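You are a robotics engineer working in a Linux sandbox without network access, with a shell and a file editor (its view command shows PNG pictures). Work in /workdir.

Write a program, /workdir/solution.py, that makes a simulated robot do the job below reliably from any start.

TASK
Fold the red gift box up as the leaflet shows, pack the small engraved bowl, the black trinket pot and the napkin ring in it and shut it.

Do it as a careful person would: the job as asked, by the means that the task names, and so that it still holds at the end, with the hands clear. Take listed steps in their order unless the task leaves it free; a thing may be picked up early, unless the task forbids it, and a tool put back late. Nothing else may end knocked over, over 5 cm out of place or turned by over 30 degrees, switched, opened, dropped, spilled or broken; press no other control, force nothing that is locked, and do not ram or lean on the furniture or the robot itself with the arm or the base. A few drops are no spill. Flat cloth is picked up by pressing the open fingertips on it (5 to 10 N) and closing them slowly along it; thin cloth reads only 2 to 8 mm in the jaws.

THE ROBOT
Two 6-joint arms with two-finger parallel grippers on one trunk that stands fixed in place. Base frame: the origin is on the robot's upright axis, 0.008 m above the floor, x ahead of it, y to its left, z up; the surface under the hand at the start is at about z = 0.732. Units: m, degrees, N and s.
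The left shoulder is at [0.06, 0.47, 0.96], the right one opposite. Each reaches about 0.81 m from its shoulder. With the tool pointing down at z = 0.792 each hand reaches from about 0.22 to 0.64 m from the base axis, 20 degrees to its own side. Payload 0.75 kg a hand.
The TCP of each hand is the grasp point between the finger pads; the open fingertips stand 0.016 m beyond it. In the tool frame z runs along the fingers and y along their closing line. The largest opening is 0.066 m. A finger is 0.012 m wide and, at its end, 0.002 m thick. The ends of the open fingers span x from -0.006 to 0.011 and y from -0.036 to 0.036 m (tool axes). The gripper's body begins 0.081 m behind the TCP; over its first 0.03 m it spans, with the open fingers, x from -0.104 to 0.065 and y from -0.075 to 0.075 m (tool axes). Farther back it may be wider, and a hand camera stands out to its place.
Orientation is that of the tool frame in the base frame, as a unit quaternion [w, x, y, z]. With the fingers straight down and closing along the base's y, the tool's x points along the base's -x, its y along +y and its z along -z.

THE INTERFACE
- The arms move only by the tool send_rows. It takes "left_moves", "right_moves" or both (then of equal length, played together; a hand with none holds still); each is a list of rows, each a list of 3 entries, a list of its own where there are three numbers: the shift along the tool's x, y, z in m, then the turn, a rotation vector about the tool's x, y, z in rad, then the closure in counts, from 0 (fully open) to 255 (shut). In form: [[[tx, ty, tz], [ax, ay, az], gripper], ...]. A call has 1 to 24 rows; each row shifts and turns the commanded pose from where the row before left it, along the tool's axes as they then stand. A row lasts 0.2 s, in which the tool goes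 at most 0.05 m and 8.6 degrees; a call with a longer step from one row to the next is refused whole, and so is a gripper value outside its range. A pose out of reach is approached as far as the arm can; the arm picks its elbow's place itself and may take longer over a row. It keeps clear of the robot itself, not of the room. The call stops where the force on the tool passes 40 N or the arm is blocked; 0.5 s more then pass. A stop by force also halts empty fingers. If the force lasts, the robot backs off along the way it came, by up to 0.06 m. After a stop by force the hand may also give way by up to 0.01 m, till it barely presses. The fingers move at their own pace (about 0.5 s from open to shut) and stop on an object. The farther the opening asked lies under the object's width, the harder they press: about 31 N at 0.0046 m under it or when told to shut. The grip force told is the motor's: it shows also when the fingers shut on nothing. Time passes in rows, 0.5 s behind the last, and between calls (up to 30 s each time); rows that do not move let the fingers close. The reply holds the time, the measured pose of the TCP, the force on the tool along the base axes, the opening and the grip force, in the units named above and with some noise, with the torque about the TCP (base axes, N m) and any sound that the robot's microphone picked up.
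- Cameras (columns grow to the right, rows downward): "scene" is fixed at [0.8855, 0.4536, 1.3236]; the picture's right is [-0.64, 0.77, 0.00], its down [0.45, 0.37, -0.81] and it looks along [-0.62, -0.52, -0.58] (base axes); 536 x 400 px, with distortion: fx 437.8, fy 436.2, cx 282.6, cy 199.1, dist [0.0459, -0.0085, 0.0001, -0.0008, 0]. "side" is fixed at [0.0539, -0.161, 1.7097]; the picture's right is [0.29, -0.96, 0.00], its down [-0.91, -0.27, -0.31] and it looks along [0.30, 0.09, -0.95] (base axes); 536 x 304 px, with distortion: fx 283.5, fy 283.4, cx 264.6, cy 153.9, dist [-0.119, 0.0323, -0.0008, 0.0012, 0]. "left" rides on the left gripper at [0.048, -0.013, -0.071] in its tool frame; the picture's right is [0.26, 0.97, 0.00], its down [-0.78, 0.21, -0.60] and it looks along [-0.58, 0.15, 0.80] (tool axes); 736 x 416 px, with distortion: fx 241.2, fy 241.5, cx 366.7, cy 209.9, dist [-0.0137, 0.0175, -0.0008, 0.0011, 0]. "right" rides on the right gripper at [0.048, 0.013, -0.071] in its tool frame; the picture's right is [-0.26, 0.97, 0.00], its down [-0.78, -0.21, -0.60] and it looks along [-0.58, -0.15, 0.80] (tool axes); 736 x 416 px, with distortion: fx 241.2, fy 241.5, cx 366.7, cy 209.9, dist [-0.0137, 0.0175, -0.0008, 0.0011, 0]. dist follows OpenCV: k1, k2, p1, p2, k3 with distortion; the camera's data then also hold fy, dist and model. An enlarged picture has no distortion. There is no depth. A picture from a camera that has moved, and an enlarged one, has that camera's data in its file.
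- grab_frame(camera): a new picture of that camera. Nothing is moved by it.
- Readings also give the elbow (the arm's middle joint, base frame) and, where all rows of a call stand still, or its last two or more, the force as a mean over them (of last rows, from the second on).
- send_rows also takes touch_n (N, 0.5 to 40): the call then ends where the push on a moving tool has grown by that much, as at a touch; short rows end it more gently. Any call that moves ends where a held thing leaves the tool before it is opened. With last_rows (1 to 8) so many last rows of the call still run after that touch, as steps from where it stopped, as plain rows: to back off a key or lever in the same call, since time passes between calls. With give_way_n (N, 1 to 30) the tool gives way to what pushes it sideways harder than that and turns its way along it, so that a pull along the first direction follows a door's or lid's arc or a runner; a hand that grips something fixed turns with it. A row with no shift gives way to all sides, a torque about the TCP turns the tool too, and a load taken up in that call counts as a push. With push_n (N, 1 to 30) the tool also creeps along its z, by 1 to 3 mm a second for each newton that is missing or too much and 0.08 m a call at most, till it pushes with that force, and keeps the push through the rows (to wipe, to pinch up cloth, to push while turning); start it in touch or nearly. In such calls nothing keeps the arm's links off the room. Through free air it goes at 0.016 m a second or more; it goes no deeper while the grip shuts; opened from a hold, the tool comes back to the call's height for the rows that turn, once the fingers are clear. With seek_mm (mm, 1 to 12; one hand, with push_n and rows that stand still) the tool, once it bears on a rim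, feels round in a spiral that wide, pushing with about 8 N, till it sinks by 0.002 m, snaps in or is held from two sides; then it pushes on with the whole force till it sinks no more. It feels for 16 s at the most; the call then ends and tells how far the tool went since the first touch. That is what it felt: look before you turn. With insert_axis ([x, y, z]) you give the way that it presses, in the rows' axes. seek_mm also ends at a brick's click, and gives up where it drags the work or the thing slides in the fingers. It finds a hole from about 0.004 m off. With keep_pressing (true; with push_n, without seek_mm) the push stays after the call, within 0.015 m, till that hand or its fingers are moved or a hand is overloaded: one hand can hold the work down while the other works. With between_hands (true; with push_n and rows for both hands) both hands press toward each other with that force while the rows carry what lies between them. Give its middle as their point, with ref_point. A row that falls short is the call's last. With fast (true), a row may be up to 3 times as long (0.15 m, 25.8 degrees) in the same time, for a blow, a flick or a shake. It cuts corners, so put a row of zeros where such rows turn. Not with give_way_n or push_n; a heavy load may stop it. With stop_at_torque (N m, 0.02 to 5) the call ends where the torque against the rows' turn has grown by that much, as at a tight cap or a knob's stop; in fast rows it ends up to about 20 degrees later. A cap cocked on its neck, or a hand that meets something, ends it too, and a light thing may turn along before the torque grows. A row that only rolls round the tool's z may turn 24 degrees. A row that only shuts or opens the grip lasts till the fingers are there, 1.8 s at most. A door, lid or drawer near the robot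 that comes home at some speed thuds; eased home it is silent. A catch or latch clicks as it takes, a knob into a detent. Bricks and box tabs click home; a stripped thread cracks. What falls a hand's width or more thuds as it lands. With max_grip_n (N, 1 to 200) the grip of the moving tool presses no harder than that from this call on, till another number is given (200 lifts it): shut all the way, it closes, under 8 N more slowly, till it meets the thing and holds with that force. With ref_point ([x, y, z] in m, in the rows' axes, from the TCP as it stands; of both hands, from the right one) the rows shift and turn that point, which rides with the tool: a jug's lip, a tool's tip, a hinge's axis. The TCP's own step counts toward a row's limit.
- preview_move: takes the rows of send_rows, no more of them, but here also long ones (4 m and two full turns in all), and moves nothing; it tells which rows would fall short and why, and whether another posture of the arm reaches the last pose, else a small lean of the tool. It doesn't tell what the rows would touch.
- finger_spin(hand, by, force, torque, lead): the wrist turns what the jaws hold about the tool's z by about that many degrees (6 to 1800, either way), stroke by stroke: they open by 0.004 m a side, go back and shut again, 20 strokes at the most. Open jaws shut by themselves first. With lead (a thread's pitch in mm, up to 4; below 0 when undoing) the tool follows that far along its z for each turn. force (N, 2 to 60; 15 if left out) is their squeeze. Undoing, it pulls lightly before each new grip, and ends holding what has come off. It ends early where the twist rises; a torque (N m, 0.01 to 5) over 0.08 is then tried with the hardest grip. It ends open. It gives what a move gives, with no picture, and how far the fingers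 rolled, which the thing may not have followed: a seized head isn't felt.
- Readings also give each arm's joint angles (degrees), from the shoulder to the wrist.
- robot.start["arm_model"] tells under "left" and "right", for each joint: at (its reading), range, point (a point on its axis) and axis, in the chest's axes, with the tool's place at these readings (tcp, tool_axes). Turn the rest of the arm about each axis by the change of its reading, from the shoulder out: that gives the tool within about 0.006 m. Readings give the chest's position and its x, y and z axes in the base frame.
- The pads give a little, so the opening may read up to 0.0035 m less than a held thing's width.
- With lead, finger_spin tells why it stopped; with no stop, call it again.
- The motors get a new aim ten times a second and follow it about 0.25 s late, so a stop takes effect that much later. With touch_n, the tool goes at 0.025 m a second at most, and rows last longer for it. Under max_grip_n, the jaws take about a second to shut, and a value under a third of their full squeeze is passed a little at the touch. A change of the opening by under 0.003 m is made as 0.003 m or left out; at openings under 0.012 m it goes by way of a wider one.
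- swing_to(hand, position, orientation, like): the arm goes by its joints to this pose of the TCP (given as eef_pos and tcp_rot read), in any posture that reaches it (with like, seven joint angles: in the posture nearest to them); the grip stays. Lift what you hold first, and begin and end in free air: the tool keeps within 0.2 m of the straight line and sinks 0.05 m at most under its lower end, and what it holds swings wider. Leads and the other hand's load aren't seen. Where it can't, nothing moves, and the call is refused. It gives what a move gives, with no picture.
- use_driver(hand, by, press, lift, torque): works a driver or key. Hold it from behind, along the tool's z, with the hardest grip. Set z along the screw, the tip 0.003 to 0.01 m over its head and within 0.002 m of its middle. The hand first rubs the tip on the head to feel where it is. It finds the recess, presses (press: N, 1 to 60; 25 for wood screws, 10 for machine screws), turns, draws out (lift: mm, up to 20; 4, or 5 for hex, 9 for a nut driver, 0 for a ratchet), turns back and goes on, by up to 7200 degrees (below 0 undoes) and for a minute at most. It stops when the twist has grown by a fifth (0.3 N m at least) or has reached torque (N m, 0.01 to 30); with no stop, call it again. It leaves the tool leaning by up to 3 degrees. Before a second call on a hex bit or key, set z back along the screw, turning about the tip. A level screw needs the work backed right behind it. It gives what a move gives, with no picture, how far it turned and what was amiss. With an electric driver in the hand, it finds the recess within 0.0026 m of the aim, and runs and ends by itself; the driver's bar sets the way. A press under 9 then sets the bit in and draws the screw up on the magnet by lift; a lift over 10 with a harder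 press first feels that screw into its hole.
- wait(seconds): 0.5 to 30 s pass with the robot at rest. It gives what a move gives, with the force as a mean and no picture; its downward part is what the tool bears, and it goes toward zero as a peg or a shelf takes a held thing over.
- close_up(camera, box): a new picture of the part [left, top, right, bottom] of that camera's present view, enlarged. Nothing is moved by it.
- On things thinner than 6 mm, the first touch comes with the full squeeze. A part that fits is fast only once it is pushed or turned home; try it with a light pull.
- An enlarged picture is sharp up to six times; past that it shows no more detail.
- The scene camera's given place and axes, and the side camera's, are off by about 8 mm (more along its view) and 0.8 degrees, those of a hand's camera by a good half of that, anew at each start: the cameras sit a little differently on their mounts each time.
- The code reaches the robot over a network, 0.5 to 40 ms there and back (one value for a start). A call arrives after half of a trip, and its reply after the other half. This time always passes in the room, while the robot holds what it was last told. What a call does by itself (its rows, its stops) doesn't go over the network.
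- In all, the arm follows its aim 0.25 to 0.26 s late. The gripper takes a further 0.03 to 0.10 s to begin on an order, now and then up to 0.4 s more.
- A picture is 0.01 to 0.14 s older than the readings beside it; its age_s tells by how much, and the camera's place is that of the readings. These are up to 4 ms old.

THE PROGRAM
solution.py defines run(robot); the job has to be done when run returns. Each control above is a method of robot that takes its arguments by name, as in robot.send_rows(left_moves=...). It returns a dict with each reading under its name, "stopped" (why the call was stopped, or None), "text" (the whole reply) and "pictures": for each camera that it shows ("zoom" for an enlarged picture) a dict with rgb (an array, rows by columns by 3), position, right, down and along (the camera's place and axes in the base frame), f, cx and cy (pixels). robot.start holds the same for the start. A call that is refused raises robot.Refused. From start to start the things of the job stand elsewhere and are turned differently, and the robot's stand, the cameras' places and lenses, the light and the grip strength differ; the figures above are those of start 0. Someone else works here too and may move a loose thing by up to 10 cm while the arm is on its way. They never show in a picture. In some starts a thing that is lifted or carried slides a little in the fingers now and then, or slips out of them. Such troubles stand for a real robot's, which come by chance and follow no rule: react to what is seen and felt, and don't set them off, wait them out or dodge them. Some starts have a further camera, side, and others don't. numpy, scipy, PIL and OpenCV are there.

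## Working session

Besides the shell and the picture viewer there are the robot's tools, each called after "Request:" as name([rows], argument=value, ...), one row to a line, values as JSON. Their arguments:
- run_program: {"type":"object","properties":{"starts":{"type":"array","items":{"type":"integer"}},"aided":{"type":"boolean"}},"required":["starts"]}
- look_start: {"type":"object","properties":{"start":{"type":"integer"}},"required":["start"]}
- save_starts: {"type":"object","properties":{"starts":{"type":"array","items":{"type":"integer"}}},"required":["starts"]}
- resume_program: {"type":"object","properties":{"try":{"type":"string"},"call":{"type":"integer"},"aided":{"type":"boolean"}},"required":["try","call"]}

Start 0 reads:
clock: 0.0
left_eef_pos: [0.289, -0.0094, 0.9359]
left_tcp_rot: [-0.003, 0.002, 1.0, 0.007]
left_force: [0.4, -0.1, 0.2]
left_wrist_torque: [0.0, 0.0, -0.03]
left_width: 0.066
left_grip_force: 0.2
left_joint angles: [64.4, 39.0, 0.0, 54.7, 0.0, 87.2, 64.2]
left_elbow: [0.161, 0.258, 1.1549]
right_eef_pos: [0.3207, -0.3743, 1.0439]
right_tcp_rot: [-0.004, 0.0, 1.0, -0.001]
right_force: [0.1, -0.8, -0.6]
right_wrist_torque: [0.0, 0.02, 0.01]
right_width: 0.066
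right_grip_force: 0.0
right_joint angles: [20.1, -15.0, 0.0, 109.1, 0.1, 86.3, 20.0]
right_elbow: [0.041, -0.4769, 1.2651]
chest position: [0.0002, -0.0001, 0.9598]
chest axes: [[1.0, 0.0, 0.0], [0.0, 1.0, 0.0], [0.0, 0.0, 1.0]]
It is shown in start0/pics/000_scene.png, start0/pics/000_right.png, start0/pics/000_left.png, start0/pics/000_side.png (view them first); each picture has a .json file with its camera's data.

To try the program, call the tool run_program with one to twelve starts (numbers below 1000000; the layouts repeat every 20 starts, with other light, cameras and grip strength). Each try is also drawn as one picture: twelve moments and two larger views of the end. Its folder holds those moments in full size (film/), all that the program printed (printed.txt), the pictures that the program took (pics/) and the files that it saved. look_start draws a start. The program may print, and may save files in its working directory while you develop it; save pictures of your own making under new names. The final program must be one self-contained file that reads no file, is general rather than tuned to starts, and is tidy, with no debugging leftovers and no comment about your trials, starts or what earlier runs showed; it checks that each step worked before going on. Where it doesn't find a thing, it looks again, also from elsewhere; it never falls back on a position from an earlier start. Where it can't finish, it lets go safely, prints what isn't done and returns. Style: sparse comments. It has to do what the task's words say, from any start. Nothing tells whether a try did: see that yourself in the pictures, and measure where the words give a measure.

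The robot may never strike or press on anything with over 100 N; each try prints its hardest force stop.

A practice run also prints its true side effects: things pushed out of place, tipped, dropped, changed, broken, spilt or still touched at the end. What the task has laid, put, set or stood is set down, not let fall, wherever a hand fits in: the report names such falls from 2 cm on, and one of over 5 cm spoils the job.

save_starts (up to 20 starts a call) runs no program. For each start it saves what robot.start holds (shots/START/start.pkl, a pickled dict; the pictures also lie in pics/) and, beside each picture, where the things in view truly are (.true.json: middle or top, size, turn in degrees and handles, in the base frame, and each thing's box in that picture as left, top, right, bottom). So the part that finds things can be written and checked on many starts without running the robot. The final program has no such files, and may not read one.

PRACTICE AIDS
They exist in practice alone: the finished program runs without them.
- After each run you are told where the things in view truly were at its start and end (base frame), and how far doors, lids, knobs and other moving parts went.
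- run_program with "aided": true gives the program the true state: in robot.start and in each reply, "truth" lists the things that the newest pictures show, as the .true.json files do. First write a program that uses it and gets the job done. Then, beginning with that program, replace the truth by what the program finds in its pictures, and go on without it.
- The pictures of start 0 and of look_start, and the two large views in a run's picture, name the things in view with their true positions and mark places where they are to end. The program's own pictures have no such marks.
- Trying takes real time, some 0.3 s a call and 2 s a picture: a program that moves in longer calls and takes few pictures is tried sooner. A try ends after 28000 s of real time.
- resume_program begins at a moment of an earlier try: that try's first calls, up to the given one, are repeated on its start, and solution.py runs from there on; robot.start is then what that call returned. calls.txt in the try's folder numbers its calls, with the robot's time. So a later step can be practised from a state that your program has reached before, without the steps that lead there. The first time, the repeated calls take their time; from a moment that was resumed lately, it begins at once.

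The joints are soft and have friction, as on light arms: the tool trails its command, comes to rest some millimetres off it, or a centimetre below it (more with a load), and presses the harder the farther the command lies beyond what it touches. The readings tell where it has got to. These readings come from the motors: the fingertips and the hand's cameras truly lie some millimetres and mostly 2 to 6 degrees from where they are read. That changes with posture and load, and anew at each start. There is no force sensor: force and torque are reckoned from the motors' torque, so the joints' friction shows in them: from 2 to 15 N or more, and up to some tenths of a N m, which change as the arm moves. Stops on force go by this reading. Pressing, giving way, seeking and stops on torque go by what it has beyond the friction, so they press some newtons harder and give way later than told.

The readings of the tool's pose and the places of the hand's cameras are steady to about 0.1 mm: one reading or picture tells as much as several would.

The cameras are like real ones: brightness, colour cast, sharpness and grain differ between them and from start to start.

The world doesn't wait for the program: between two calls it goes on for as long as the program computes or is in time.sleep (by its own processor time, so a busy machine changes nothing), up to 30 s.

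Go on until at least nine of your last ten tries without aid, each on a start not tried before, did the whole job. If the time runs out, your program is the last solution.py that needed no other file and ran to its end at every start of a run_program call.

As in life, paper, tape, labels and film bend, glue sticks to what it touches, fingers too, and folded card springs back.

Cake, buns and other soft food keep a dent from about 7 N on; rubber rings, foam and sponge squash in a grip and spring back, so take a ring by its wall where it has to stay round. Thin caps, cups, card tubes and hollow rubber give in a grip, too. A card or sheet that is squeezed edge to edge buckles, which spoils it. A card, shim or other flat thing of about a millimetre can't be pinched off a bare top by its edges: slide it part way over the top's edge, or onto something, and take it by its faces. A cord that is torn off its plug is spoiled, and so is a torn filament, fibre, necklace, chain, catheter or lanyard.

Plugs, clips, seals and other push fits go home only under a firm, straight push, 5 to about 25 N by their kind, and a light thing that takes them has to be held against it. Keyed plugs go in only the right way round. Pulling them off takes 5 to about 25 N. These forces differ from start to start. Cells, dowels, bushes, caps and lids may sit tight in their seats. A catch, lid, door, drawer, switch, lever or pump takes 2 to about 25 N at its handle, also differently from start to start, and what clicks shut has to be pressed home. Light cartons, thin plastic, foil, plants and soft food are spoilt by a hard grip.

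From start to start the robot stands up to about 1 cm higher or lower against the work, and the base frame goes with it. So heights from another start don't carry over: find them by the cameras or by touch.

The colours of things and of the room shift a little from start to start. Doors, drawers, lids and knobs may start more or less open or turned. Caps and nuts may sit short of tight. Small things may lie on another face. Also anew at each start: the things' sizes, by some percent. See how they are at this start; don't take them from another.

```bash
cd /workdir && ls -laR . | head -50 && cat start0/pics/*.json && nproc && free -g
```

```text
.:
total 16
drwxr-xr-x  4 agent agent 4096 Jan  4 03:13 .
drwxr-xr-x 22 root  root  4096 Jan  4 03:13 ..
drwxr-xr-x  2 agent agent 4096 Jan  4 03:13 pics
drwxr-xr-x  3 agent agent 4096 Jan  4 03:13 start0

./pics:
total 8
drwxr-xr-x 2 agent agent 4096 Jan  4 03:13 .
drwxr-xr-x 4 agent agent 4096 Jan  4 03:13 ..

./start0:
total 12
drwxr-xr-x 3 agent agent 4096 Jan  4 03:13 .
drwxr-xr-x 4 agent agent 4096 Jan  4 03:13 ..
drwxr-xr-x 2 agent agent 4096 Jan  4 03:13 pics

./start0/pics:
total 1420
drwxr-xr-x 2 agent agent   4096 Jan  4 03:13 .
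drwxr-xr-x 3 agent agent   4096 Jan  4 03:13 ..
-rw-r--r-- 1 agent agent    276 Jan  1  1970 000_left.json
-rw-r--r-- 1 agent agent 389110 Jan  1  1970 000_left.png
-rw-r--r-- 1 agent agent    279 Jan  1  1970 000_right.json
-rw-r--r-- 1 agent agent 436408 Jan  1  1970 000_right.png
-rw-r--r-- 1 agent agent    275 Jan  1  1970 000_scene.json
-rw-r--r-- 1 agent agent 324547 Jan  1  1970 000_scene.png
-rw-r--r-- 1 agent agent    273 Jan  1  1970 000_side.json
-rw-r--r-- 1 agent agent 271506 Jan  1  1970 000_side.png
{"position": [0.2414, -0.0226, 1.0066], "right": [-0.2514, 0.9677, 0.0161], "down": [0.7812, 0.193, 0.5936], "along": [0.5714, 0.1619, -0.8045], "f": 241.2, "cx": 366.7, "cy": 209.9, "fy": 241.5, "dist": [-0.0137, 0.0175, -0.0008, 0.0011, 0], "model": "radial", "age_s": 0.04}{"position": [0.2738, -0.3614, 1.1148], "right": [0.2573, 0.9664, -0.003], "down": [0.7802, -0.2059, 0.5906], "along": [0.5702, -0.1542, -0.8069], "f": 241.2, "cx": 366.7, "cy": 209.9, "fy": 241.5, "dist": [-0.0137, 0.0175, -0.0008, 0.0011, 0], "model": "radial", "age_s": 0.041}{"position": [0.8855, 0.4536, 1.3236], "right": [-0.6381, 0.77, 0.0], "down": [0.4499, 0.3728, -0.8116], "along": [-0.6249, -0.5178, -0.5842], "f": 437.8, "cx": 282.6, "cy": 199.1, "fy": 436.2, "dist": [0.0459, -0.0085, 0.0001, -0.0008, 0], "model": "radial", "age_s": 0.026}{"position": [0.0539, -0.161, 1.7097], "right": [0.288, -0.9576, 0.0], "down": [-0.9104, -0.2738, -0.31], "along": [0.2969, 0.0893, -0.9507], "f": 283.5, "cx": 264.6, "cy": 153.9, "fy": 283.4, "dist": [-0.119, 0.0323, -0.0008, 0.0012, 0], "model": "radial", "age_s": 0.045}2
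               total        used        free      shared  buff/cache   available
Mem:               3           0           3           0           0           3
Swap:              0           0           0
```

View /workdir/start0/pics/000_scene.png

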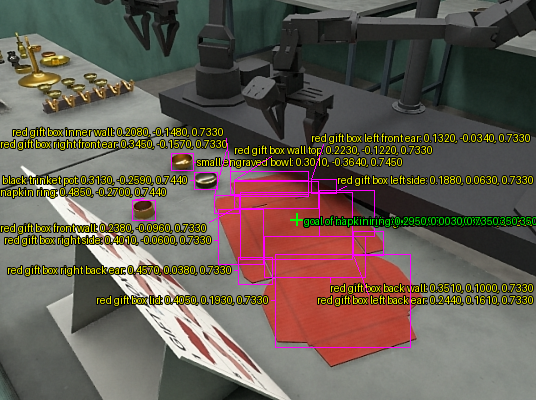

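View /workdir/start0/pics/000_right.png

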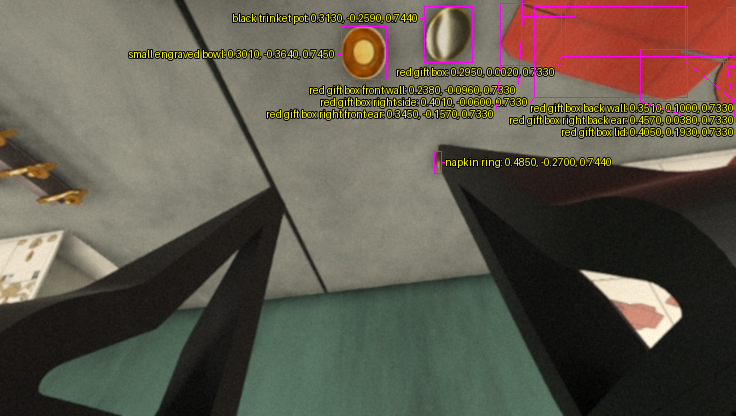

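View /workdir/start0/pics/000_left.png

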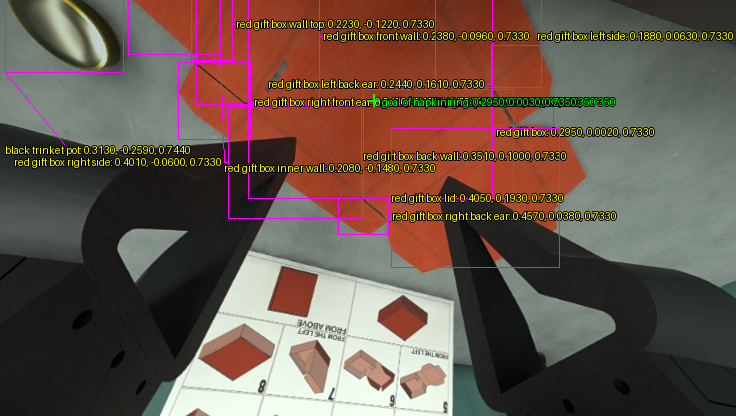

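View /workdir/start0/pics/000_side.png

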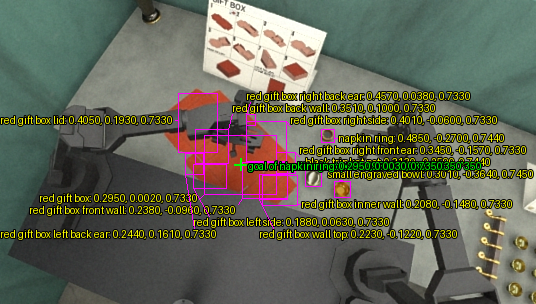

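Request:
save_starts(starts=[0,1,2,3,4,5,6,7,8,9,10,11,12,13,14,15,16,17,18,19])

```text
shots/0: start.pkl, pics/000_scene.true.json, pics/000_right.true.json, pics/000_left.true.json, pics/000_side.true.json
shots/1: start.pkl, pics/000_scene.true.json, pics/000_right.true.json, pics/000_left.true.json, pics/000_side.true.json
shots/2: start.pkl, pics/000_scene.true.json, pics/000_right.true.json, pics/000_left.true.json, pics/000_side.true.json
shots/3: start.pkl, pics/000_scene.true.json, pics/000_right.true.json, pics/000_left.true.json, pics/000_side.true.json
shots/4: start.pkl, pics/000_scene.true.json, pics/000_right.true.json, pics/000_left.true.json, pics/000_side.true.json
shots/5: start.pkl, pics/000_scene.true.json, pics/000_right.true.json, pics/000_left.true.json, pics/000_side.true.json
shots/6: start.pkl, pics/000_scene.true.json, pics/000_right.true.json, pics/000_left.true.json, pics/000_side.true.json
shots/7: start.pkl, pics/000_scene.true.json, pics/000_right.true.json, pics/000_left.true.json, pics/000_side.true.json
shots/8: start.pkl, pics/000_scene.true.json, pics/000_right.true.json, pics/000_left.true.json, pics/000_side.true.json
shots/9: start.pkl, pics/000_scene.true.json, pics/000_right.true.json, pics/000_left.true.json, pics/000_side.true.json
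shots/10: start.pkl, pics/000_scene.true.json, pics/000_right.true.json, pics/000_left.true.json, pics/000_side.true.json
shots/11: start.pkl, pics/000_scene.true.json, pics/000_right.true.json, pics/000_left.true.json, pics/000_side.true.json
shots/12: start.pkl, pics/000_scene.true.json, pics/000_right.true.json, pics/000_left.true.json, pics/000_side.true.json
shots/13: start.pkl, pics/000_scene.true.json, pics/000_right.true.json, pics/000_left.true.json, pics/000_side.true.json
shots/14: start.pkl, pics/000_scene.true.json, pics/000_right.true.json, pics/000_left.true.json, pics/000_side.true.json
shots/15: start.pkl, pics/000_scene.true.json, pics/000_right.true.json, pics/000_left.true.json, pics/000_side.true.json
shots/16: start.pkl, pics/000_scene.true.json, pics/000_right.true.json, pics/000_left.true.json, pics/000_side.true.json
shots/17: start.pkl, pics/000_scene.true.json, pics/000_right.true.json, pics/000_left.true.json, pics/000_side.true.json
shots/18: start.pkl, pics/000_scene.true.json, pics/000_right.true.json, pics/000_left.true.json, pics/000_side.true.json
shots/19: start.pkl, pics/000_scene.true.json, pics/000_right.true.json, pics/000_left.true.json, pics/000_side.true.json
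```

```bash
cd /workdir && ls shots/0 shots/0/pics && cat shots/0/pics/000_scene.true.json && python3 -c "
import pickle
d=pickle.load(open('shots/0/start.pkl','rb'))
for k,v in d.items():
    if k=='pictures':
        for c,p in v.items(): print(c,{kk:(vv if kk!='rgb' else vv.shape) for kk,vv in p.items()})
    else: print(k,v)
"; python3 -V; pip list 2>/dev/null
```

```text
shots/0:
pics
start.pkl

shots/0/pics:
000_left.json
000_left.png
000_left.true.json
000_right.json
000_right.png
000_right.true.json
000_scene.json
000_scene.png
000_scene.true.json
000_side.json
000_side.png
000_side.true.json
{"time_s": 0.0, "things": [{"name": "red gift box", "centre": [0.295, 0.002, 0.733], "size": [0.193, 0.173, 0.003], "yaw": -30.0, "tilt": 0, "foot_top_z": [0.732, 0.735], "box": [240, 192, 352, 259]}, {"name": "small engraved bowl", "centre": [0.301, -0.364, 0.745], "size": [0.055, 0.055, 0.026], "yaw": 70.0, "tilt": 0, "foot_top_z": [0.732, 0.758], "box": [171, 153, 193, 170]}, {"name": "red gift box inside", "top": [0.295, 0.003, 0.735], "size": [0.166, 0.136], "yaw": -30.0}, {"name": "black trinket pot", "centre": [0.313, -0.259, 0.744], "size": [0.053, 0.053, 0.023], "yaw": -58.0, "tilt": 0, "foot_top_z": [0.732, 0.755], "box": [194, 172, 217, 189]}, {"name": "napkin ring", "centre": [0.485, -0.27, 0.744], "size": [0.043, 0.043, 0.023], "yaw": -1.0, "tilt": 0, "foot_top_z": [0.732, 0.755], "box": [132, 200, 155, 220]}, {"name": "red gift box front wall", "centre": [0.238, -0.096, 0.733], "moves": "turns", "axis": [-0.87, 0.5, 0.0], "pivot": [0.251, -0.073, 0.733], "now": -0.0, "shut_open": [90.0, 0.0], "box": [234, 181, 318, 208]}, {"name": "red gift box back wall", "centre": [0.351, 0.1, 0.733], "moves": "turns", "axis": [0.87, -0.5, 0.0], "pivot": [0.338, 0.077, 0.733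], "now": -0.0, "shut_open": [90.0, 0.0], "box": [264, 236, 365, 277]}, {"name": "red gift box right side", "centre": [0.401, -0.06, 0.733], "moves": "turns", "axis": [-0.5, -0.87, 0.0], "pivot": [0.378, -0.046, 0.733], "now": 0.0, "shut_open": [90.0, 0.0], "box": [218, 209, 263, 264]}, {"name": "red gift box left side", "centre": [0.188, 0.063, 0.733], "moves": "turns", "axis": [0.5, 0.87, 0.0], "pivot": [0.211, 0.05, 0.733], "now": 0.0, "shut_open": [90.0, 0.0], "box": [319, 190, 374, 236]}, {"name": "red gift box wall top", "centre": [0.223, -0.122, 0.733], "moves": "turns", "axis": [-0.87, 0.5, 0.0], "pivot": [0.225, -0.119, 0.733], "now": -0.0, "shut_open": [90.0, 0.0], "box": [234, 180, 308, 196]}, {"name": "red gift box right front ear", "centre": [0.345, -0.157, 0.733], "handles": [[0.33, -0.175, 0.733]], "moves": "turns", "axis": [-0.87, 0.5, 0.0], "pivot": [0.36, -0.132, 0.733], "now": -0.0, "shut_open": [90.0, 0.0], "box": [214, 195, 239, 213]}, {"name": "red gift box left front ear", "centre": [0.132, -0.034, 0.733], "handles": [[0.13, -0.059, 0.733]], "moves": "turns", "axis": [-0.87, 0.5, 0.0], "pivot": [0.146, -0.008, 0.733], "now": -0.0, "shut_open": [90.0, 0.0], "box": [311, 179, 336, 193]}, {"name": "red gift box inner wall", "centre": [0.208, -0.148, 0.733], "handles": [[0.199, -0.163, 0.733]], "moves": "turns", "axis": [-0.87, 0.5, 0.0], "pivot": [0.221, -0.125, 0.733], "now": -0.0, "shut_open": [90.0, 0.0], "box": [230, 171, 308, 194]}, {"name": "red gift box right back ear", "centre": [0.457, 0.038, 0.733], "handles": [[0.465, 0.06, 0.733]], "moves": "turns", "axis": [0.87, -0.5, 0.0], "pivot": [0.443, 0.012, 0.733], "now": 0.0, "shut_open": [90.0, 0.0], "box": [238, 257, 272, 284]}, {"name": "red gift box left back ear", "centre": [0.244, 0.161, 0.733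], "handles": [[0.265, 0.175, 0.733]], "moves": "turns", "axis": [0.87, -0.5, 0.0], "pivot": [0.229, 0.136, 0.733], "now": 0.0, "shut_open": [90.0, 0.0], "box": [353, 231, 383, 255]}, {"name": "red gift box lid", "centre": [0.405, 0.193, 0.733], "moves": "turns", "axis": [0.87, -0.5, 0.0], "pivot": [0.364, 0.123, 0.733], "now": 0.0, "shut_open": [90.0, 0.0], "box": [275, 254, 410, 347]}]}stopped None
text clock: 0.0
left_eef_pos: [0.289, -0.0094, 0.9359]
left_tcp_rot: [-0.003, 0.002, 1.0, 0.007]
left_force: [0.4, -0.1, 0.2]
left_wrist_torque: [0.0, 0.0, -0.03]
left_width: 0.066
left_grip_force: 0.2
left_joint angles: [64.4, 39.0, 0.0, 54.7, 0.0, 87.2, 64.2]
left_elbow: [0.161, 0.258, 1.1549]
right_eef_pos: [0.3207, -0.3743, 1.0439]
right_tcp_rot: [-0.004, 0.0, 1.0, -0.001]
right_force: [0.1, -0.8, -0.6]
right_wrist_torque: [0.0, 0.02, 0.01]
right_width: 0.066
right_grip_force: 0.0
right_joint angles: [20.1, -15.0, 0.0, 109.1, 0.1, 86.3, 20.0]
right_elbow: [0.041, -0.4769, 1.2651]
chest position: [0.0002, -0.0001, 0.9598]
chest axes: [[1.0, 0.0, 0.0], [0.0, 1.0, 0.0], [0.0, 0.0, 1.0]]
clock 0.0
left_eef_pos [0.289, -0.0094, 0.9359]
left_tcp_rot [-0.003, 0.002, 1.0, 0.007]
left_force [0.4, -0.1, 0.2]
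left_wrist_torque [0.0, 0.0, -0.03]
left_width 0.066
left_grip_force 0.2
left_joint angles [64.4, 39.0, 0.0, 54.7, 0.0, 87.2, 64.2]
left_elbow [0.161, 0.258, 1.1549]
right_eef_pos [0.3207, -0.3743, 1.0439]
right_tcp_rot [-0.004, 0.0, 1.0, -0.001]
right_force [0.1, -0.8, -0.6]
right_wrist_torque [0.0, 0.02, 0.01]
right_width 0.066
right_grip_force 0.0
right_joint angles [20.1, -15.0, 0.0, 109.1, 0.1, 86.3, 20.0]
right_elbow [0.041, -0.4769, 1.2651]
chest position [0.0002, -0.0001, 0.9598]
chest axes [[1.0, 0.0, 0.0], [0.0, 1.0, 0.0], [0.0, 0.0, 1.0]]
scene {'position': array([0.8855, 0.4536, 1.3236]), 'right': array([-0.6381,  0.77  ,  0.    ]), 'down': array([ 0.4499,  0.3728, -0.8116]), 'along': array([-0.6249, -0.5178, -0.5842]), 'f': 437.8, 'cx': 282.6, 'cy': 199.1, 'fy': 436.2, 'dist': array([ 0.0459, -0.0085,  0.0001, -0.0008,  0.    ]), 'model': 'radial', 'age_s': 0.026, 'rgb': (400, 536, 3)}
right {'position': array([ 0.2738, -0.3614,  1.1148]), 'right': array([ 0.2573,  0.9664, -0.003 ]), 'down': array([ 0.7802, -0.2059,  0.5906]), 'along': array([ 0.5702, -0.1542, -0.8069]), 'f': 241.2, 'cx': 366.7, 'cy': 209.9, 'fy': 241.5, 'dist': array([-0.0137,  0.0175, -0.0008,  0.0011,  0.    ]), 'model': 'radial', 'age_s': 0.041, 'rgb': (416, 736, 3)}
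left {'position': array([ 0.2414, -0.0226,  1.0066]), 'right': array([-0.2514,  0.9677,  0.0161]), 'down': array([0.7812, 0.193 , 0.5936]), 'along': array([ 0.5714,  0.1619, -0.8045]), 'f': 241.2, 'cx': 366.7, 'cy': 209.9, 'fy': 241.5, 'dist': array([-0.0137,  0.0175, -0.0008,  0.0011,  0.    ]), 'model': 'radial', 'age_s': 0.04, 'rgb': (416, 736, 3)}
side {'position': array([ 0.0539, -0.161 ,  1.7097]), 'right': array([ 0.288 , -0.9576,  0.    ]), 'down': array([-0.9104, -0.2738, -0.31  ]), 'along': array([ 0.2969,  0.0893, -0.9507]), 'f': 283.5, 'cx': 264.6, 'cy': 153.9, 'fy': 283.4, 'dist': array([-0.119 ,  0.0323, -0.0008,  0.0012,  0.    ]), 'model': 'radial', 'age_s': 0.045, 'rgb': (304, 536, 3)}
arm_model {'left': {'at': [64.45, 39.05, 0.0, 54.74, 0.05, 87.15, 64.22], 'range': [[-175.0, 175.0], [-104.0, 70.0], [0.0, 0.0], [2.0, 178.0], [-175.0, 175.0], [-105.0, 126.0], [-175.0, 175.0]], 'point': [[0.06, 0.47, -0.0481], [0.06, 0.47, 0.0], [0.06, 0.47, 0.0], [0.1615, 0.2578, 0.1955], [0.2476, 0.0777, 0.1823], [0.2906, -0.0123, 0.1757], [0.2898, -0.0108, 0.0709]], 'axis': [[0.0, 0.0, -1.0], [0.9022, 0.4313, 0.0], [0.0, 0.0, 0.0], [0.9022, 0.4313, 0.0], [-0.4304, 0.9002, 0.066], [0.9022, 0.4314, -0.0008], [0.0078, -0.0144, 0.9999]], 'slides': [False, False, False, False, False, False, False], 'tcp': [0.2891, -0.0094, -0.024], 'tool_axes': [[-1.0, 0.003, 0.007], [0.0031, 0.9999, 0.0144], [-0.007, 0.0144, -0.9999]]}, 'right': {'at': [20.06, -14.96, 0.0, 109.07, 0.11, 86.35, 19.99], 'range': [[-175.0, 175.0], [-104.0, 70.0], [0.0, 0.0], [2.0, 178.0], [-175.0, 175.0], [-105.0, 126.0], [-175.0, 175.0]], 'point': [[0.06, -0.47, -0.048], [0.06, -0.47, 0.0], [0.06, -0.47, 0.0], [0.0413, -0.4768, 0.3052], [0.2287, -0.4084, 0.2909], [0.3224, -0.3742, 0.2837], [0.3215, -0.3743,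 0.1789]], 'axis': [[0.0, 0.0, 1.0], [-0.343, 0.9393, 0.0], [0.0, 0.0, 0.0], [-0.343, 0.9393, 0.0], [0.9369, 0.3421, -0.0717], [-0.3429, 0.9394, 0.0019], [-0.0082, -0.0009, -1.0]], 'slides': [False, False, False, False, False, False, False], 'tcp': [0.3208, -0.3744, 0.0839], 'tool_axes': [[-1.0, -0.0003, 0.0074], [-0.0003, 1.0, -0.0009], [-0.0074, -0.0009, -1.0]]}}
Python 3.13.15
```

```bash
cd /workdir && python3 -c "
import numpy, scipy, cv2, PIL; print(numpy.__version__, scipy.__version__, cv2.__version__, PIL.__version__)
import json,pickle,numpy as np
for s in range(20):
    t=json.load(open(f'shots/{s}/pics/000_scene.true.json'))
    d=pickle.load(open(f'shots/{s}/start.pkl','rb'))
    print('---',s,list(d['pictures']), 'L',d['left_eef_pos'],'R',d['right_eef_pos'], 'scene',d['pictures']['scene']['position'], d['pictures']['scene']['f'], d['pictures']['scene']['rgb'].shape, d['pictures']['left']['f'],d['pictures']['left']['rgb'].shape)
    for th in t['things']:
        if 'size' in th: print('   ',th['name'],th.get('centre',th.get('top')),th['size'],th['yaw'],th.get('tilt'))
"
python3 -c "
import cv2,numpy as np
ims=[cv2.resize(cv2.imread(f'shots/{s}/pics/000_scene.png'),(536,400)) for s in range(20)]
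for k in range(2):
    rows=[np.hstack(ims[k*12+i*3:k*12+i*3+3]) for i in range(4) if len(ims[k*12+i*3:k*12+i*3+3])==3]
    cv2.imwrite(f'/tmp/sc{k}.png',np.vstack(rows))
"
python3 -c "import mujoco" ; python3 -c "import matplotlib"; which gcc
```

```text
2.3.5 1.16.1 4.12.0 12.3.0
--- 0 ['scene', 'right', 'left', 'side'] L [0.289, -0.0094, 0.9359] R [0.3207, -0.3743, 1.0439] scene [0.8855 0.4536 1.3236] 437.8 (400, 536, 3) 241.2 (416, 736, 3)
    red gift box [0.295, 0.002, 0.733] [0.193, 0.173, 0.003] -30.0 0
    small engraved bowl [0.301, -0.364, 0.745] [0.055, 0.055, 0.026] 70.0 0
    red gift box inside [0.295, 0.003, 0.735] [0.166, 0.136] -30.0 None
    black trinket pot [0.313, -0.259, 0.744] [0.053, 0.053, 0.023] -58.0 0
    napkin ring [0.485, -0.27, 0.744] [0.043, 0.043, 0.023] -1.0 0
--- 1 ['scene', 'right', 'left', 'side'] L [0.4816, 0.3264, 0.9644] R [0.2793, -0.0775, 1.0609] scene [-0.4197 -0.3751  1.6693] 544.7 (400, 536, 3) 241.2 (416, 736, 3)
    red gift box [0.401, 0.247, 0.734] [0.193, 0.173, 0.003] -5.0 0
    small engraved bowl [0.317, -0.11, 0.745] [0.057, 0.057, 0.025] -143.0 0
    red gift box inside [0.401, 0.249, 0.736] [0.166, 0.136] -5.0 None
    black trinket pot [0.453, -0.038, 0.745] [0.047, 0.047, 0.025] 44.0 0
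    napkin ring [0.551, -0.142, 0.744] [0.043, 0.043, 0.023] -174.0 0
    leaflet [0.744, 0.246, 0.865] [0.42, 0.193, 0.265] -101.0 0
--- 2 ['scene', 'right', 'left', 'side'] L [0.3405, 0.0972, 1.0139] R [0.4115, -0.2325, 0.9653] scene [ 0.9322 -0.2038  1.4459] 426.4 (400, 536, 3) 241.2 (416, 736, 3)
    red gift box [0.28, 0.073, 0.733] [0.193, 0.173, 0.003] 25.0 0
    small engraved bowl [0.276, -0.232, 0.744] [0.056, 0.056, 0.025] -70.0 0
    red gift box inside [0.28, 0.074, 0.735] [0.166, 0.136] 25.0 None
    black trinket pot [0.346, -0.168, 0.744] [0.054, 0.054, 0.025] -177.0 0
    napkin ring [0.534, -0.166, 0.744] [0.045, 0.045, 0.025] -121.0 0
--- 3 ['scene', 'right', 'left', 'side'] L [0.3522, 0.0375, 1.03] R [0.3381, -0.2464, 1.0428] scene [ 0.9008 -0.481   1.4382] 489.4 (400, 536, 3) 241.2 (416, 736, 3)
    red gift box [0.365, 0.044, 0.741] [0.193, 0.173, 0.003] 23.0 0
    small engraved bowl [0.287, -0.183, 0.751] [0.062, 0.062, 0.024] -107.0 0
    red gift box inside [0.364, 0.046, 0.742] [0.166, 0.136] 23.0 None
    black trinket pot [0.549, -0.193, 0.751] [0.046, 0.046, 0.023] -62.0 0
    napkin ring [0.323, -0.278, 0.751] [0.042, 0.042, 0.023] -165.0 0
--- 4 ['scene', 'right', 'left', 'side'] L [0.3793, 0.1776, 0.9933] R [0.3289, -0.1321, 1.0314] scene [0.1286 0.7132 1.6083] 380.7 (400, 536, 3) 241.2 (416, 736, 3)
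    red gift box [0.415, 0.158, 0.745] [0.193, 0.173, 0.003] 16.0 0
    small engraved bowl [0.299, -0.177, 0.756] [0.059, 0.059, 0.024] -69.0 0
    red gift box inside [0.414, 0.16, 0.746] [0.166, 0.136] 16.0 None
    black trinket pot [0.413, -0.122, 0.754] [0.048, 0.048, 0.022] -136.0 0
    napkin ring [0.62, -0.077, 0.755] [0.047, 0.047, 0.023] -170.0 0
--- 5 ['scene', 'right', 'left', 'side'] L [0.2777, 0.0858, 1.062] R [0.3132, -0.1662, 1.0472] scene [0.0113 0.7462 1.4329] 452.2 (400, 536, 3) 241.2 (416, 736, 3)
    red gift box [0.385, 0.131, 0.737] [0.193, 0.173, 0.003] 20.0 0
    small engraved bowl [0.328, -0.196, 0.748] [0.058, 0.058, 0.024] -96.0 0
    red gift box inside [0.384, 0.133, 0.739] [0.166, 0.136] 20.0 None
    black trinket pot [0.518, -0.184, 0.747] [0.05, 0.05, 0.023] -34.0 0
    napkin ring [0.526, -0.094, 0.749] [0.046, 0.046, 0.025] 7.0 0
--- 6 ['scene', 'right', 'left', 'side'] L [0.3432, 0.0878, 1.0157] R [0.327, -0.1369, 1.0541] scene [0.0829 0.8164 1.351 ] 438.5 (400, 536, 3) 241.2 (416, 736, 3)
    red gift box [0.381, 0.123, 0.739] [0.193, 0.173, 0.003] -1.0 0
    small engraved bowl [0.375, -0.149, 0.75] [0.057, 0.057, 0.025] -117.0 0
    red gift box inside [0.381, 0.125, 0.741] [0.166, 0.136] -1.0 None
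    black trinket pot [0.471, -0.169, 0.749] [0.052, 0.052, 0.022] 127.0 0
    napkin ring [0.579, -0.065, 0.75] [0.042, 0.042, 0.024] -116.0 0
--- 7 ['scene', 'right', 'left', 'side'] L [0.261, 0.1273, 1.0759] R [0.3204, -0.151, 1.0143] scene [0.1798 0.6176 1.6064] 386.7 (400, 536, 3) 241.2 (416, 736, 3)
    red gift box [0.428, 0.134, 0.751] [0.193, 0.173, 0.003] 0.0 0
    small engraved bowl [0.379, -0.136, 0.761] [0.061, 0.061, 0.023] -74.0 0
    red gift box inside [0.428, 0.136, 0.752] [0.166, 0.136] 0.0 None
    black trinket pot [0.472, -0.154, 0.761] [0.046, 0.046, 0.023] -124.0 0
    napkin ring [0.607, -0.096, 0.761] [0.049, 0.049, 0.023] -65.0 0
--- 8 ['scene', 'right', 'left', 'side'] L [0.277, 0.0868, 1.0557] R [0.3603, -0.2136, 1.0577] scene [0.1365 0.62   1.5942] 405.1 (400, 536, 3) 241.2 (416, 736, 3)
    red gift box [0.409, 0.106, 0.747] [0.193, 0.173, 0.003] 15.0 0
    small engraved bowl [0.288, -0.184, 0.757] [0.056, 0.056, 0.024] -111.0 0
    red gift box inside [0.409, 0.108, 0.748] [0.166, 0.136] 15.0 None
    black trinket pot [0.497, -0.21, 0.756] [0.05, 0.05, 0.022] 119.0 0
    napkin ring [0.376, -0.235, 0.758] [0.045, 0.045, 0.026] -27.0 0
--- 9 ['scene', 'right', 'left', 'side'] L [0.3445, 0.0815, 0.9746] R [0.4441, -0.2692, 0.9652] scene [-0.2025 -0.4266  1.3499] 544.7 (400, 536, 3) 241.2 (416, 736, 3)
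    red gift box [0.425, 0.116, 0.738] [0.193, 0.173, 0.003] -10.0 0
    small engraved bowl [0.384, -0.183, 0.749] [0.057, 0.057, 0.024] 156.0 0
    red gift box inside [0.425, 0.117, 0.74] [0.166, 0.136] -10.0 None
    black trinket pot [0.457, -0.283, 0.749] [0.05, 0.05, 0.023] -170.0 0
    napkin ring [0.514, -0.188, 0.749] [0.049, 0.049, 0.024] -57.0 0
--- 10 ['scene', 'right', 'left', 'side'] L [0.3346, 0.1171, 0.9822] R [0.3333, -0.1194, 1.0451] scene [1.0221 0.7689 1.7375] 544.7 (400, 536, 3) 241.2 (416, 736, 3)
    red gift box [0.343, 0.128, 0.745] [0.193, 0.173, 0.003] 20.0 0
    small engraved bowl [0.274, -0.149, 0.756] [0.054, 0.054, 0.025] -125.0 0
    red gift box inside [0.342, 0.13, 0.746] [0.166, 0.136] 20.0 None
    black trinket pot [0.416, -0.207, 0.755] [0.054, 0.054, 0.024] 72.0 0
    napkin ring [0.535, -0.049, 0.755] [0.047, 0.047, 0.023] 116.0 0
--- 11 ['scene', 'right', 'left', 'side'] L [0.2902, 0.0089, 1.0408] R [0.3069, -0.3703, 0.9811] scene [0.1528 0.7116 1.3502] 457.5 (400, 536, 3) 241.2 (416, 736, 3)
    red gift box [0.422, 0.003, 0.742] [0.193, 0.173, 0.003] -14.0 0
    small engraved bowl [0.322, -0.313, 0.752] [0.061, 0.061, 0.023] -149.0 0
    red gift box inside [0.422, 0.005, 0.744] [0.166, 0.136] -14.0 None
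    black trinket pot [0.232, -0.185, 0.752] [0.048, 0.048, 0.022] -84.0 0
    napkin ring [0.5, -0.292, 0.753] [0.045, 0.045, 0.023] -84.0 0
--- 12 ['scene', 'right', 'left', 'side'] L [0.3548, 0.0109, 1.011] R [0.4235, -0.3152, 0.9858] scene [-0.3284  0.4408  1.8871] 544.7 (400, 536, 3) 241.2 (416, 736, 3)
    red gift box [0.377, -0.009, 0.747] [0.193, 0.173, 0.003] 2.0 0
    small engraved bowl [0.304, -0.256, 0.758] [0.055, 0.055, 0.025] -94.0 0
    red gift box inside [0.377, -0.007, 0.749] [0.166, 0.136] 2.0 None
    black trinket pot [0.556, -0.155, 0.758] [0.052, 0.052, 0.025] 83.0 0
    napkin ring [0.416, -0.265, 0.757] [0.046, 0.046, 0.023] -2.0 0
--- 13 ['scene', 'right', 'left', 'side'] L [0.3474, 0.0692, 0.9875] R [0.3123, -0.167, 1.0802] scene [ 0.4123 -0.6813  1.3686] 448.6 (400, 536, 3) 241.2 (416, 736, 3)
    red gift box [0.368, 0.084, 0.75] [0.193, 0.173, 0.003] -2.0 0
    small engraved bowl [0.269, -0.174, 0.76] [0.054, 0.054, 0.023] -54.0 0
    red gift box inside [0.368, 0.085, 0.751] [0.166, 0.136] -2.0 None
    black trinket pot [0.421, -0.197, 0.76] [0.051, 0.051, 0.023] -34.0 0
    napkin ring [0.528, -0.121, 0.76] [0.043, 0.043, 0.023] 5.0 0
--- 14 ['scene', 'right', 'left', 'side'] L [0.3269, 0.1365, 1.0205] R [0.3537, -0.2239, 1.0536] scene [0.0637 0.7132 1.3363] 426.2 (400, 536, 3) 241.2 (416, 736, 3)
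    red gift box [0.437, 0.097, 0.745] [0.193, 0.173, 0.003] -1.0 0
    small engraved bowl [0.596, -0.129, 0.755] [0.055, 0.055, 0.023] 17.0 0
    red gift box inside [0.437, 0.099, 0.747] [0.166, 0.136] -1.0 None
    black trinket pot [0.297, -0.114, 0.756] [0.047, 0.047, 0.024] -153.0 0
    napkin ring [0.47, -0.234, 0.755] [0.043, 0.043, 0.023] -134.0 0
--- 15 ['scene', 'right', 'left', 'side'] L [0.2886, 0.0301, 1.0702] R [0.3545, -0.3184, 1.0076] scene [0.2836 0.5729 1.5733] 381.1 (400, 536, 3) 241.2 (416, 736, 3)
    red gift box [0.373, -0.013, 0.748] [0.193, 0.173, 0.003] -10.0 0
    small engraved bowl [0.39, -0.323, 0.758] [0.061, 0.061, 0.023] 83.0 0
    red gift box inside [0.373, -0.012, 0.75] [0.166, 0.136] -10.0 None
    black trinket pot [0.539, -0.315, 0.759] [0.054, 0.054, 0.024] 85.0 0
    napkin ring [0.541, -0.225, 0.759] [0.044, 0.044, 0.025] -46.0 0
--- 16 ['scene', 'right', 'left', 'side'] L [0.3683, 0.1985, 1.0155] R [0.3889, -0.1528, 0.9754] scene [ 0.1007 -0.3357  1.6713] 376.1 (400, 536, 3) 241.2 (416, 736, 3)
    red gift box [0.346, 0.193, 0.745] [0.193, 0.173, 0.003] -2.0 0
    small engraved bowl [0.309, -0.2, 0.755] [0.062, 0.062, 0.023] -93.0 0
    red gift box inside [0.346, 0.195, 0.747] [0.166, 0.136] -2.0 None
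    black trinket pot [0.556, -0.229, 0.756] [0.049, 0.049, 0.025] 6.0 0
    napkin ring [0.494, -0.062, 0.757] [0.048, 0.048, 0.026] -151.0 0
--- 17 ['scene', 'right', 'left', 'side'] L [0.3502, 0.053, 0.9722] R [0.3869, -0.2872, 1.0107] scene [ 0.1767 -1.0351  1.5285] 544.7 (400, 536, 3) 241.2 (416, 736, 3)
    red gift box [0.443, 0.056, 0.749] [0.193, 0.173, 0.003] 3.0 0
    small engraved bowl [0.28, -0.258, 0.76] [0.059, 0.059, 0.025] -167.0 0
    red gift box inside [0.443, 0.058, 0.75] [0.166, 0.136] 3.0 None
    black trinket pot [0.314, -0.156, 0.759] [0.051, 0.051, 0.023] -75.0 0
    napkin ring [0.606, -0.182, 0.76] [0.046, 0.046, 0.026] -163.0 0
--- 18 ['scene', 'right', 'left', 'side'] L [0.2825, 0.068, 1.0465] R [0.3631, -0.2065, 0.994] scene [ 1.0249 -0.1291  1.4667] 465.8 (400, 536, 3) 241.2 (416, 736, 3)
    red gift box [0.325, 0.139, 0.738] [0.193, 0.173, 0.003] 7.0 0
    small engraved bowl [0.333, -0.304, 0.747] [0.054, 0.054, 0.022] 157.0 0
    red gift box inside [0.324, 0.14, 0.739] [0.166, 0.136] 7.0 None
    black trinket pot [0.314, -0.172, 0.748] [0.054, 0.054, 0.024] 27.0 0
    napkin ring [0.423, -0.162, 0.749] [0.046, 0.046, 0.025] 107.0 0
--- 19 ['scene', 'right', 'left', 'side'] L [0.3774, 0.1808, 0.9889] R [0.3286, -0.1307, 1.0229] scene [-0.1411  0.0131  1.4762] 247.7 (400, 536, 3) 241.2 (416, 736, 3)
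    red gift box [0.258, 0.208, 0.735] [0.193, 0.173, 0.003] 4.0 0
    small engraved bowl [0.463, -0.005, 0.745] [0.054, 0.054, 0.023] -161.0 0
    red gift box inside [0.258, 0.21, 0.736] [0.166, 0.136] 4.0 None
    black trinket pot [0.371, -0.173, 0.745] [0.051, 0.051, 0.023] -134.0 0
    napkin ring [0.316, -0.088, 0.745] [0.047, 0.047, 0.023] 36.0 0
    leaflet [0.646, 0.222, 0.866] [0.42, 0.193, 0.265] -87.0 0Traceback (most recent call last):
  File "<string>", line 1, in <module>
    import matplotlib
ModuleNotFoundError: No module named 'matplotlib'
which: no gcc in (/usr/local/sbin:/usr/local/bin:/usr/sbin:/usr/bin:/sbin:/bin)
```

View /tmp/sc0.png

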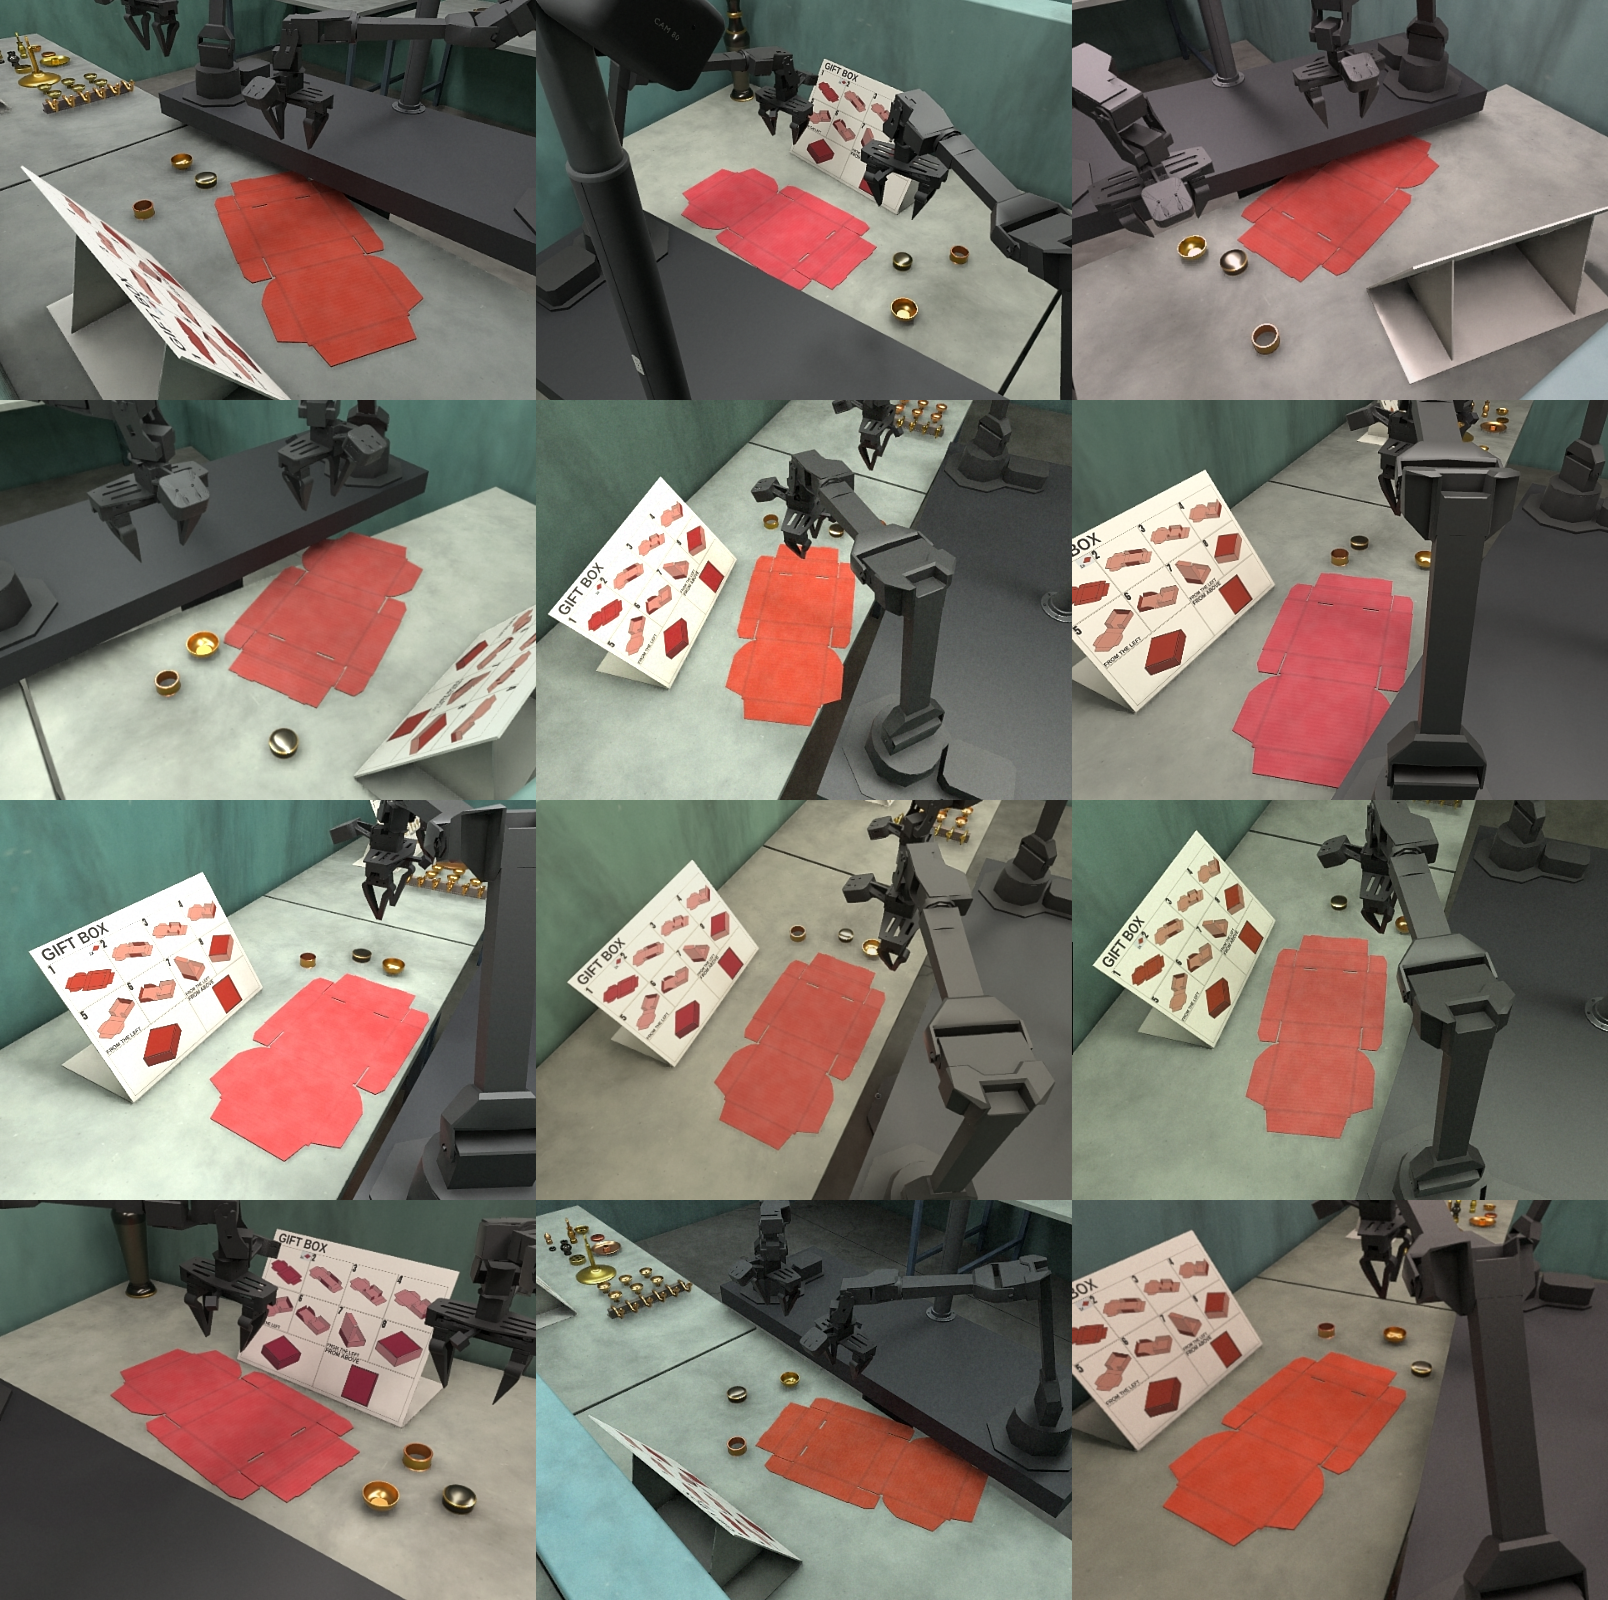

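```bash
cd /workdir && python3 -c "
import mujoco; print(mujoco.__version__)"; cat > solution.py <<'EOF'
import numpy as np, cv2
def proj(p, P):
    d=np.array(P)-p['position']
    return p['cx']+p['f']*d@p['right']/(d@p['along']), p['cy']+p['f']*d@p['down']/(d@p['along'])
def run(robot):
    print([m for m in dir(robot) if not m.startswith('_')])
    print(robot.start['truth'])
    r=robot.close_up(camera='scene', box=[20,60,280,260])
    print(r['text'], r.keys(), r['pictures'].keys(), {k:v for k,v in r['pictures']['zoom'].items() if k!='rgb'}, r['pictures']['zoom']['rgb'].shape)
    r=robot.close_up(camera='scene', box=[40,80,150,200])
    r=robot.close_up(camera='scene', box=[130,70,240,190])
    r=robot.close_up(camera='scene', box=[70,150,190,270])
    r=robot.close_up(camera='scene', box=[200,160,440,370])
    r=robot.send_rows(left_moves=[[[0,0,0],[0,0,0],0]])
    print(r['text'], r.keys(), r['pictures'].keys())
    r=robot.preview_move(left_moves=[[[0,0,0.1],[0,0,0],0],[[-0.6,0,0.1],[0,0,0],0]])
    print(r)
EOF
```

```text
3.10.0
```

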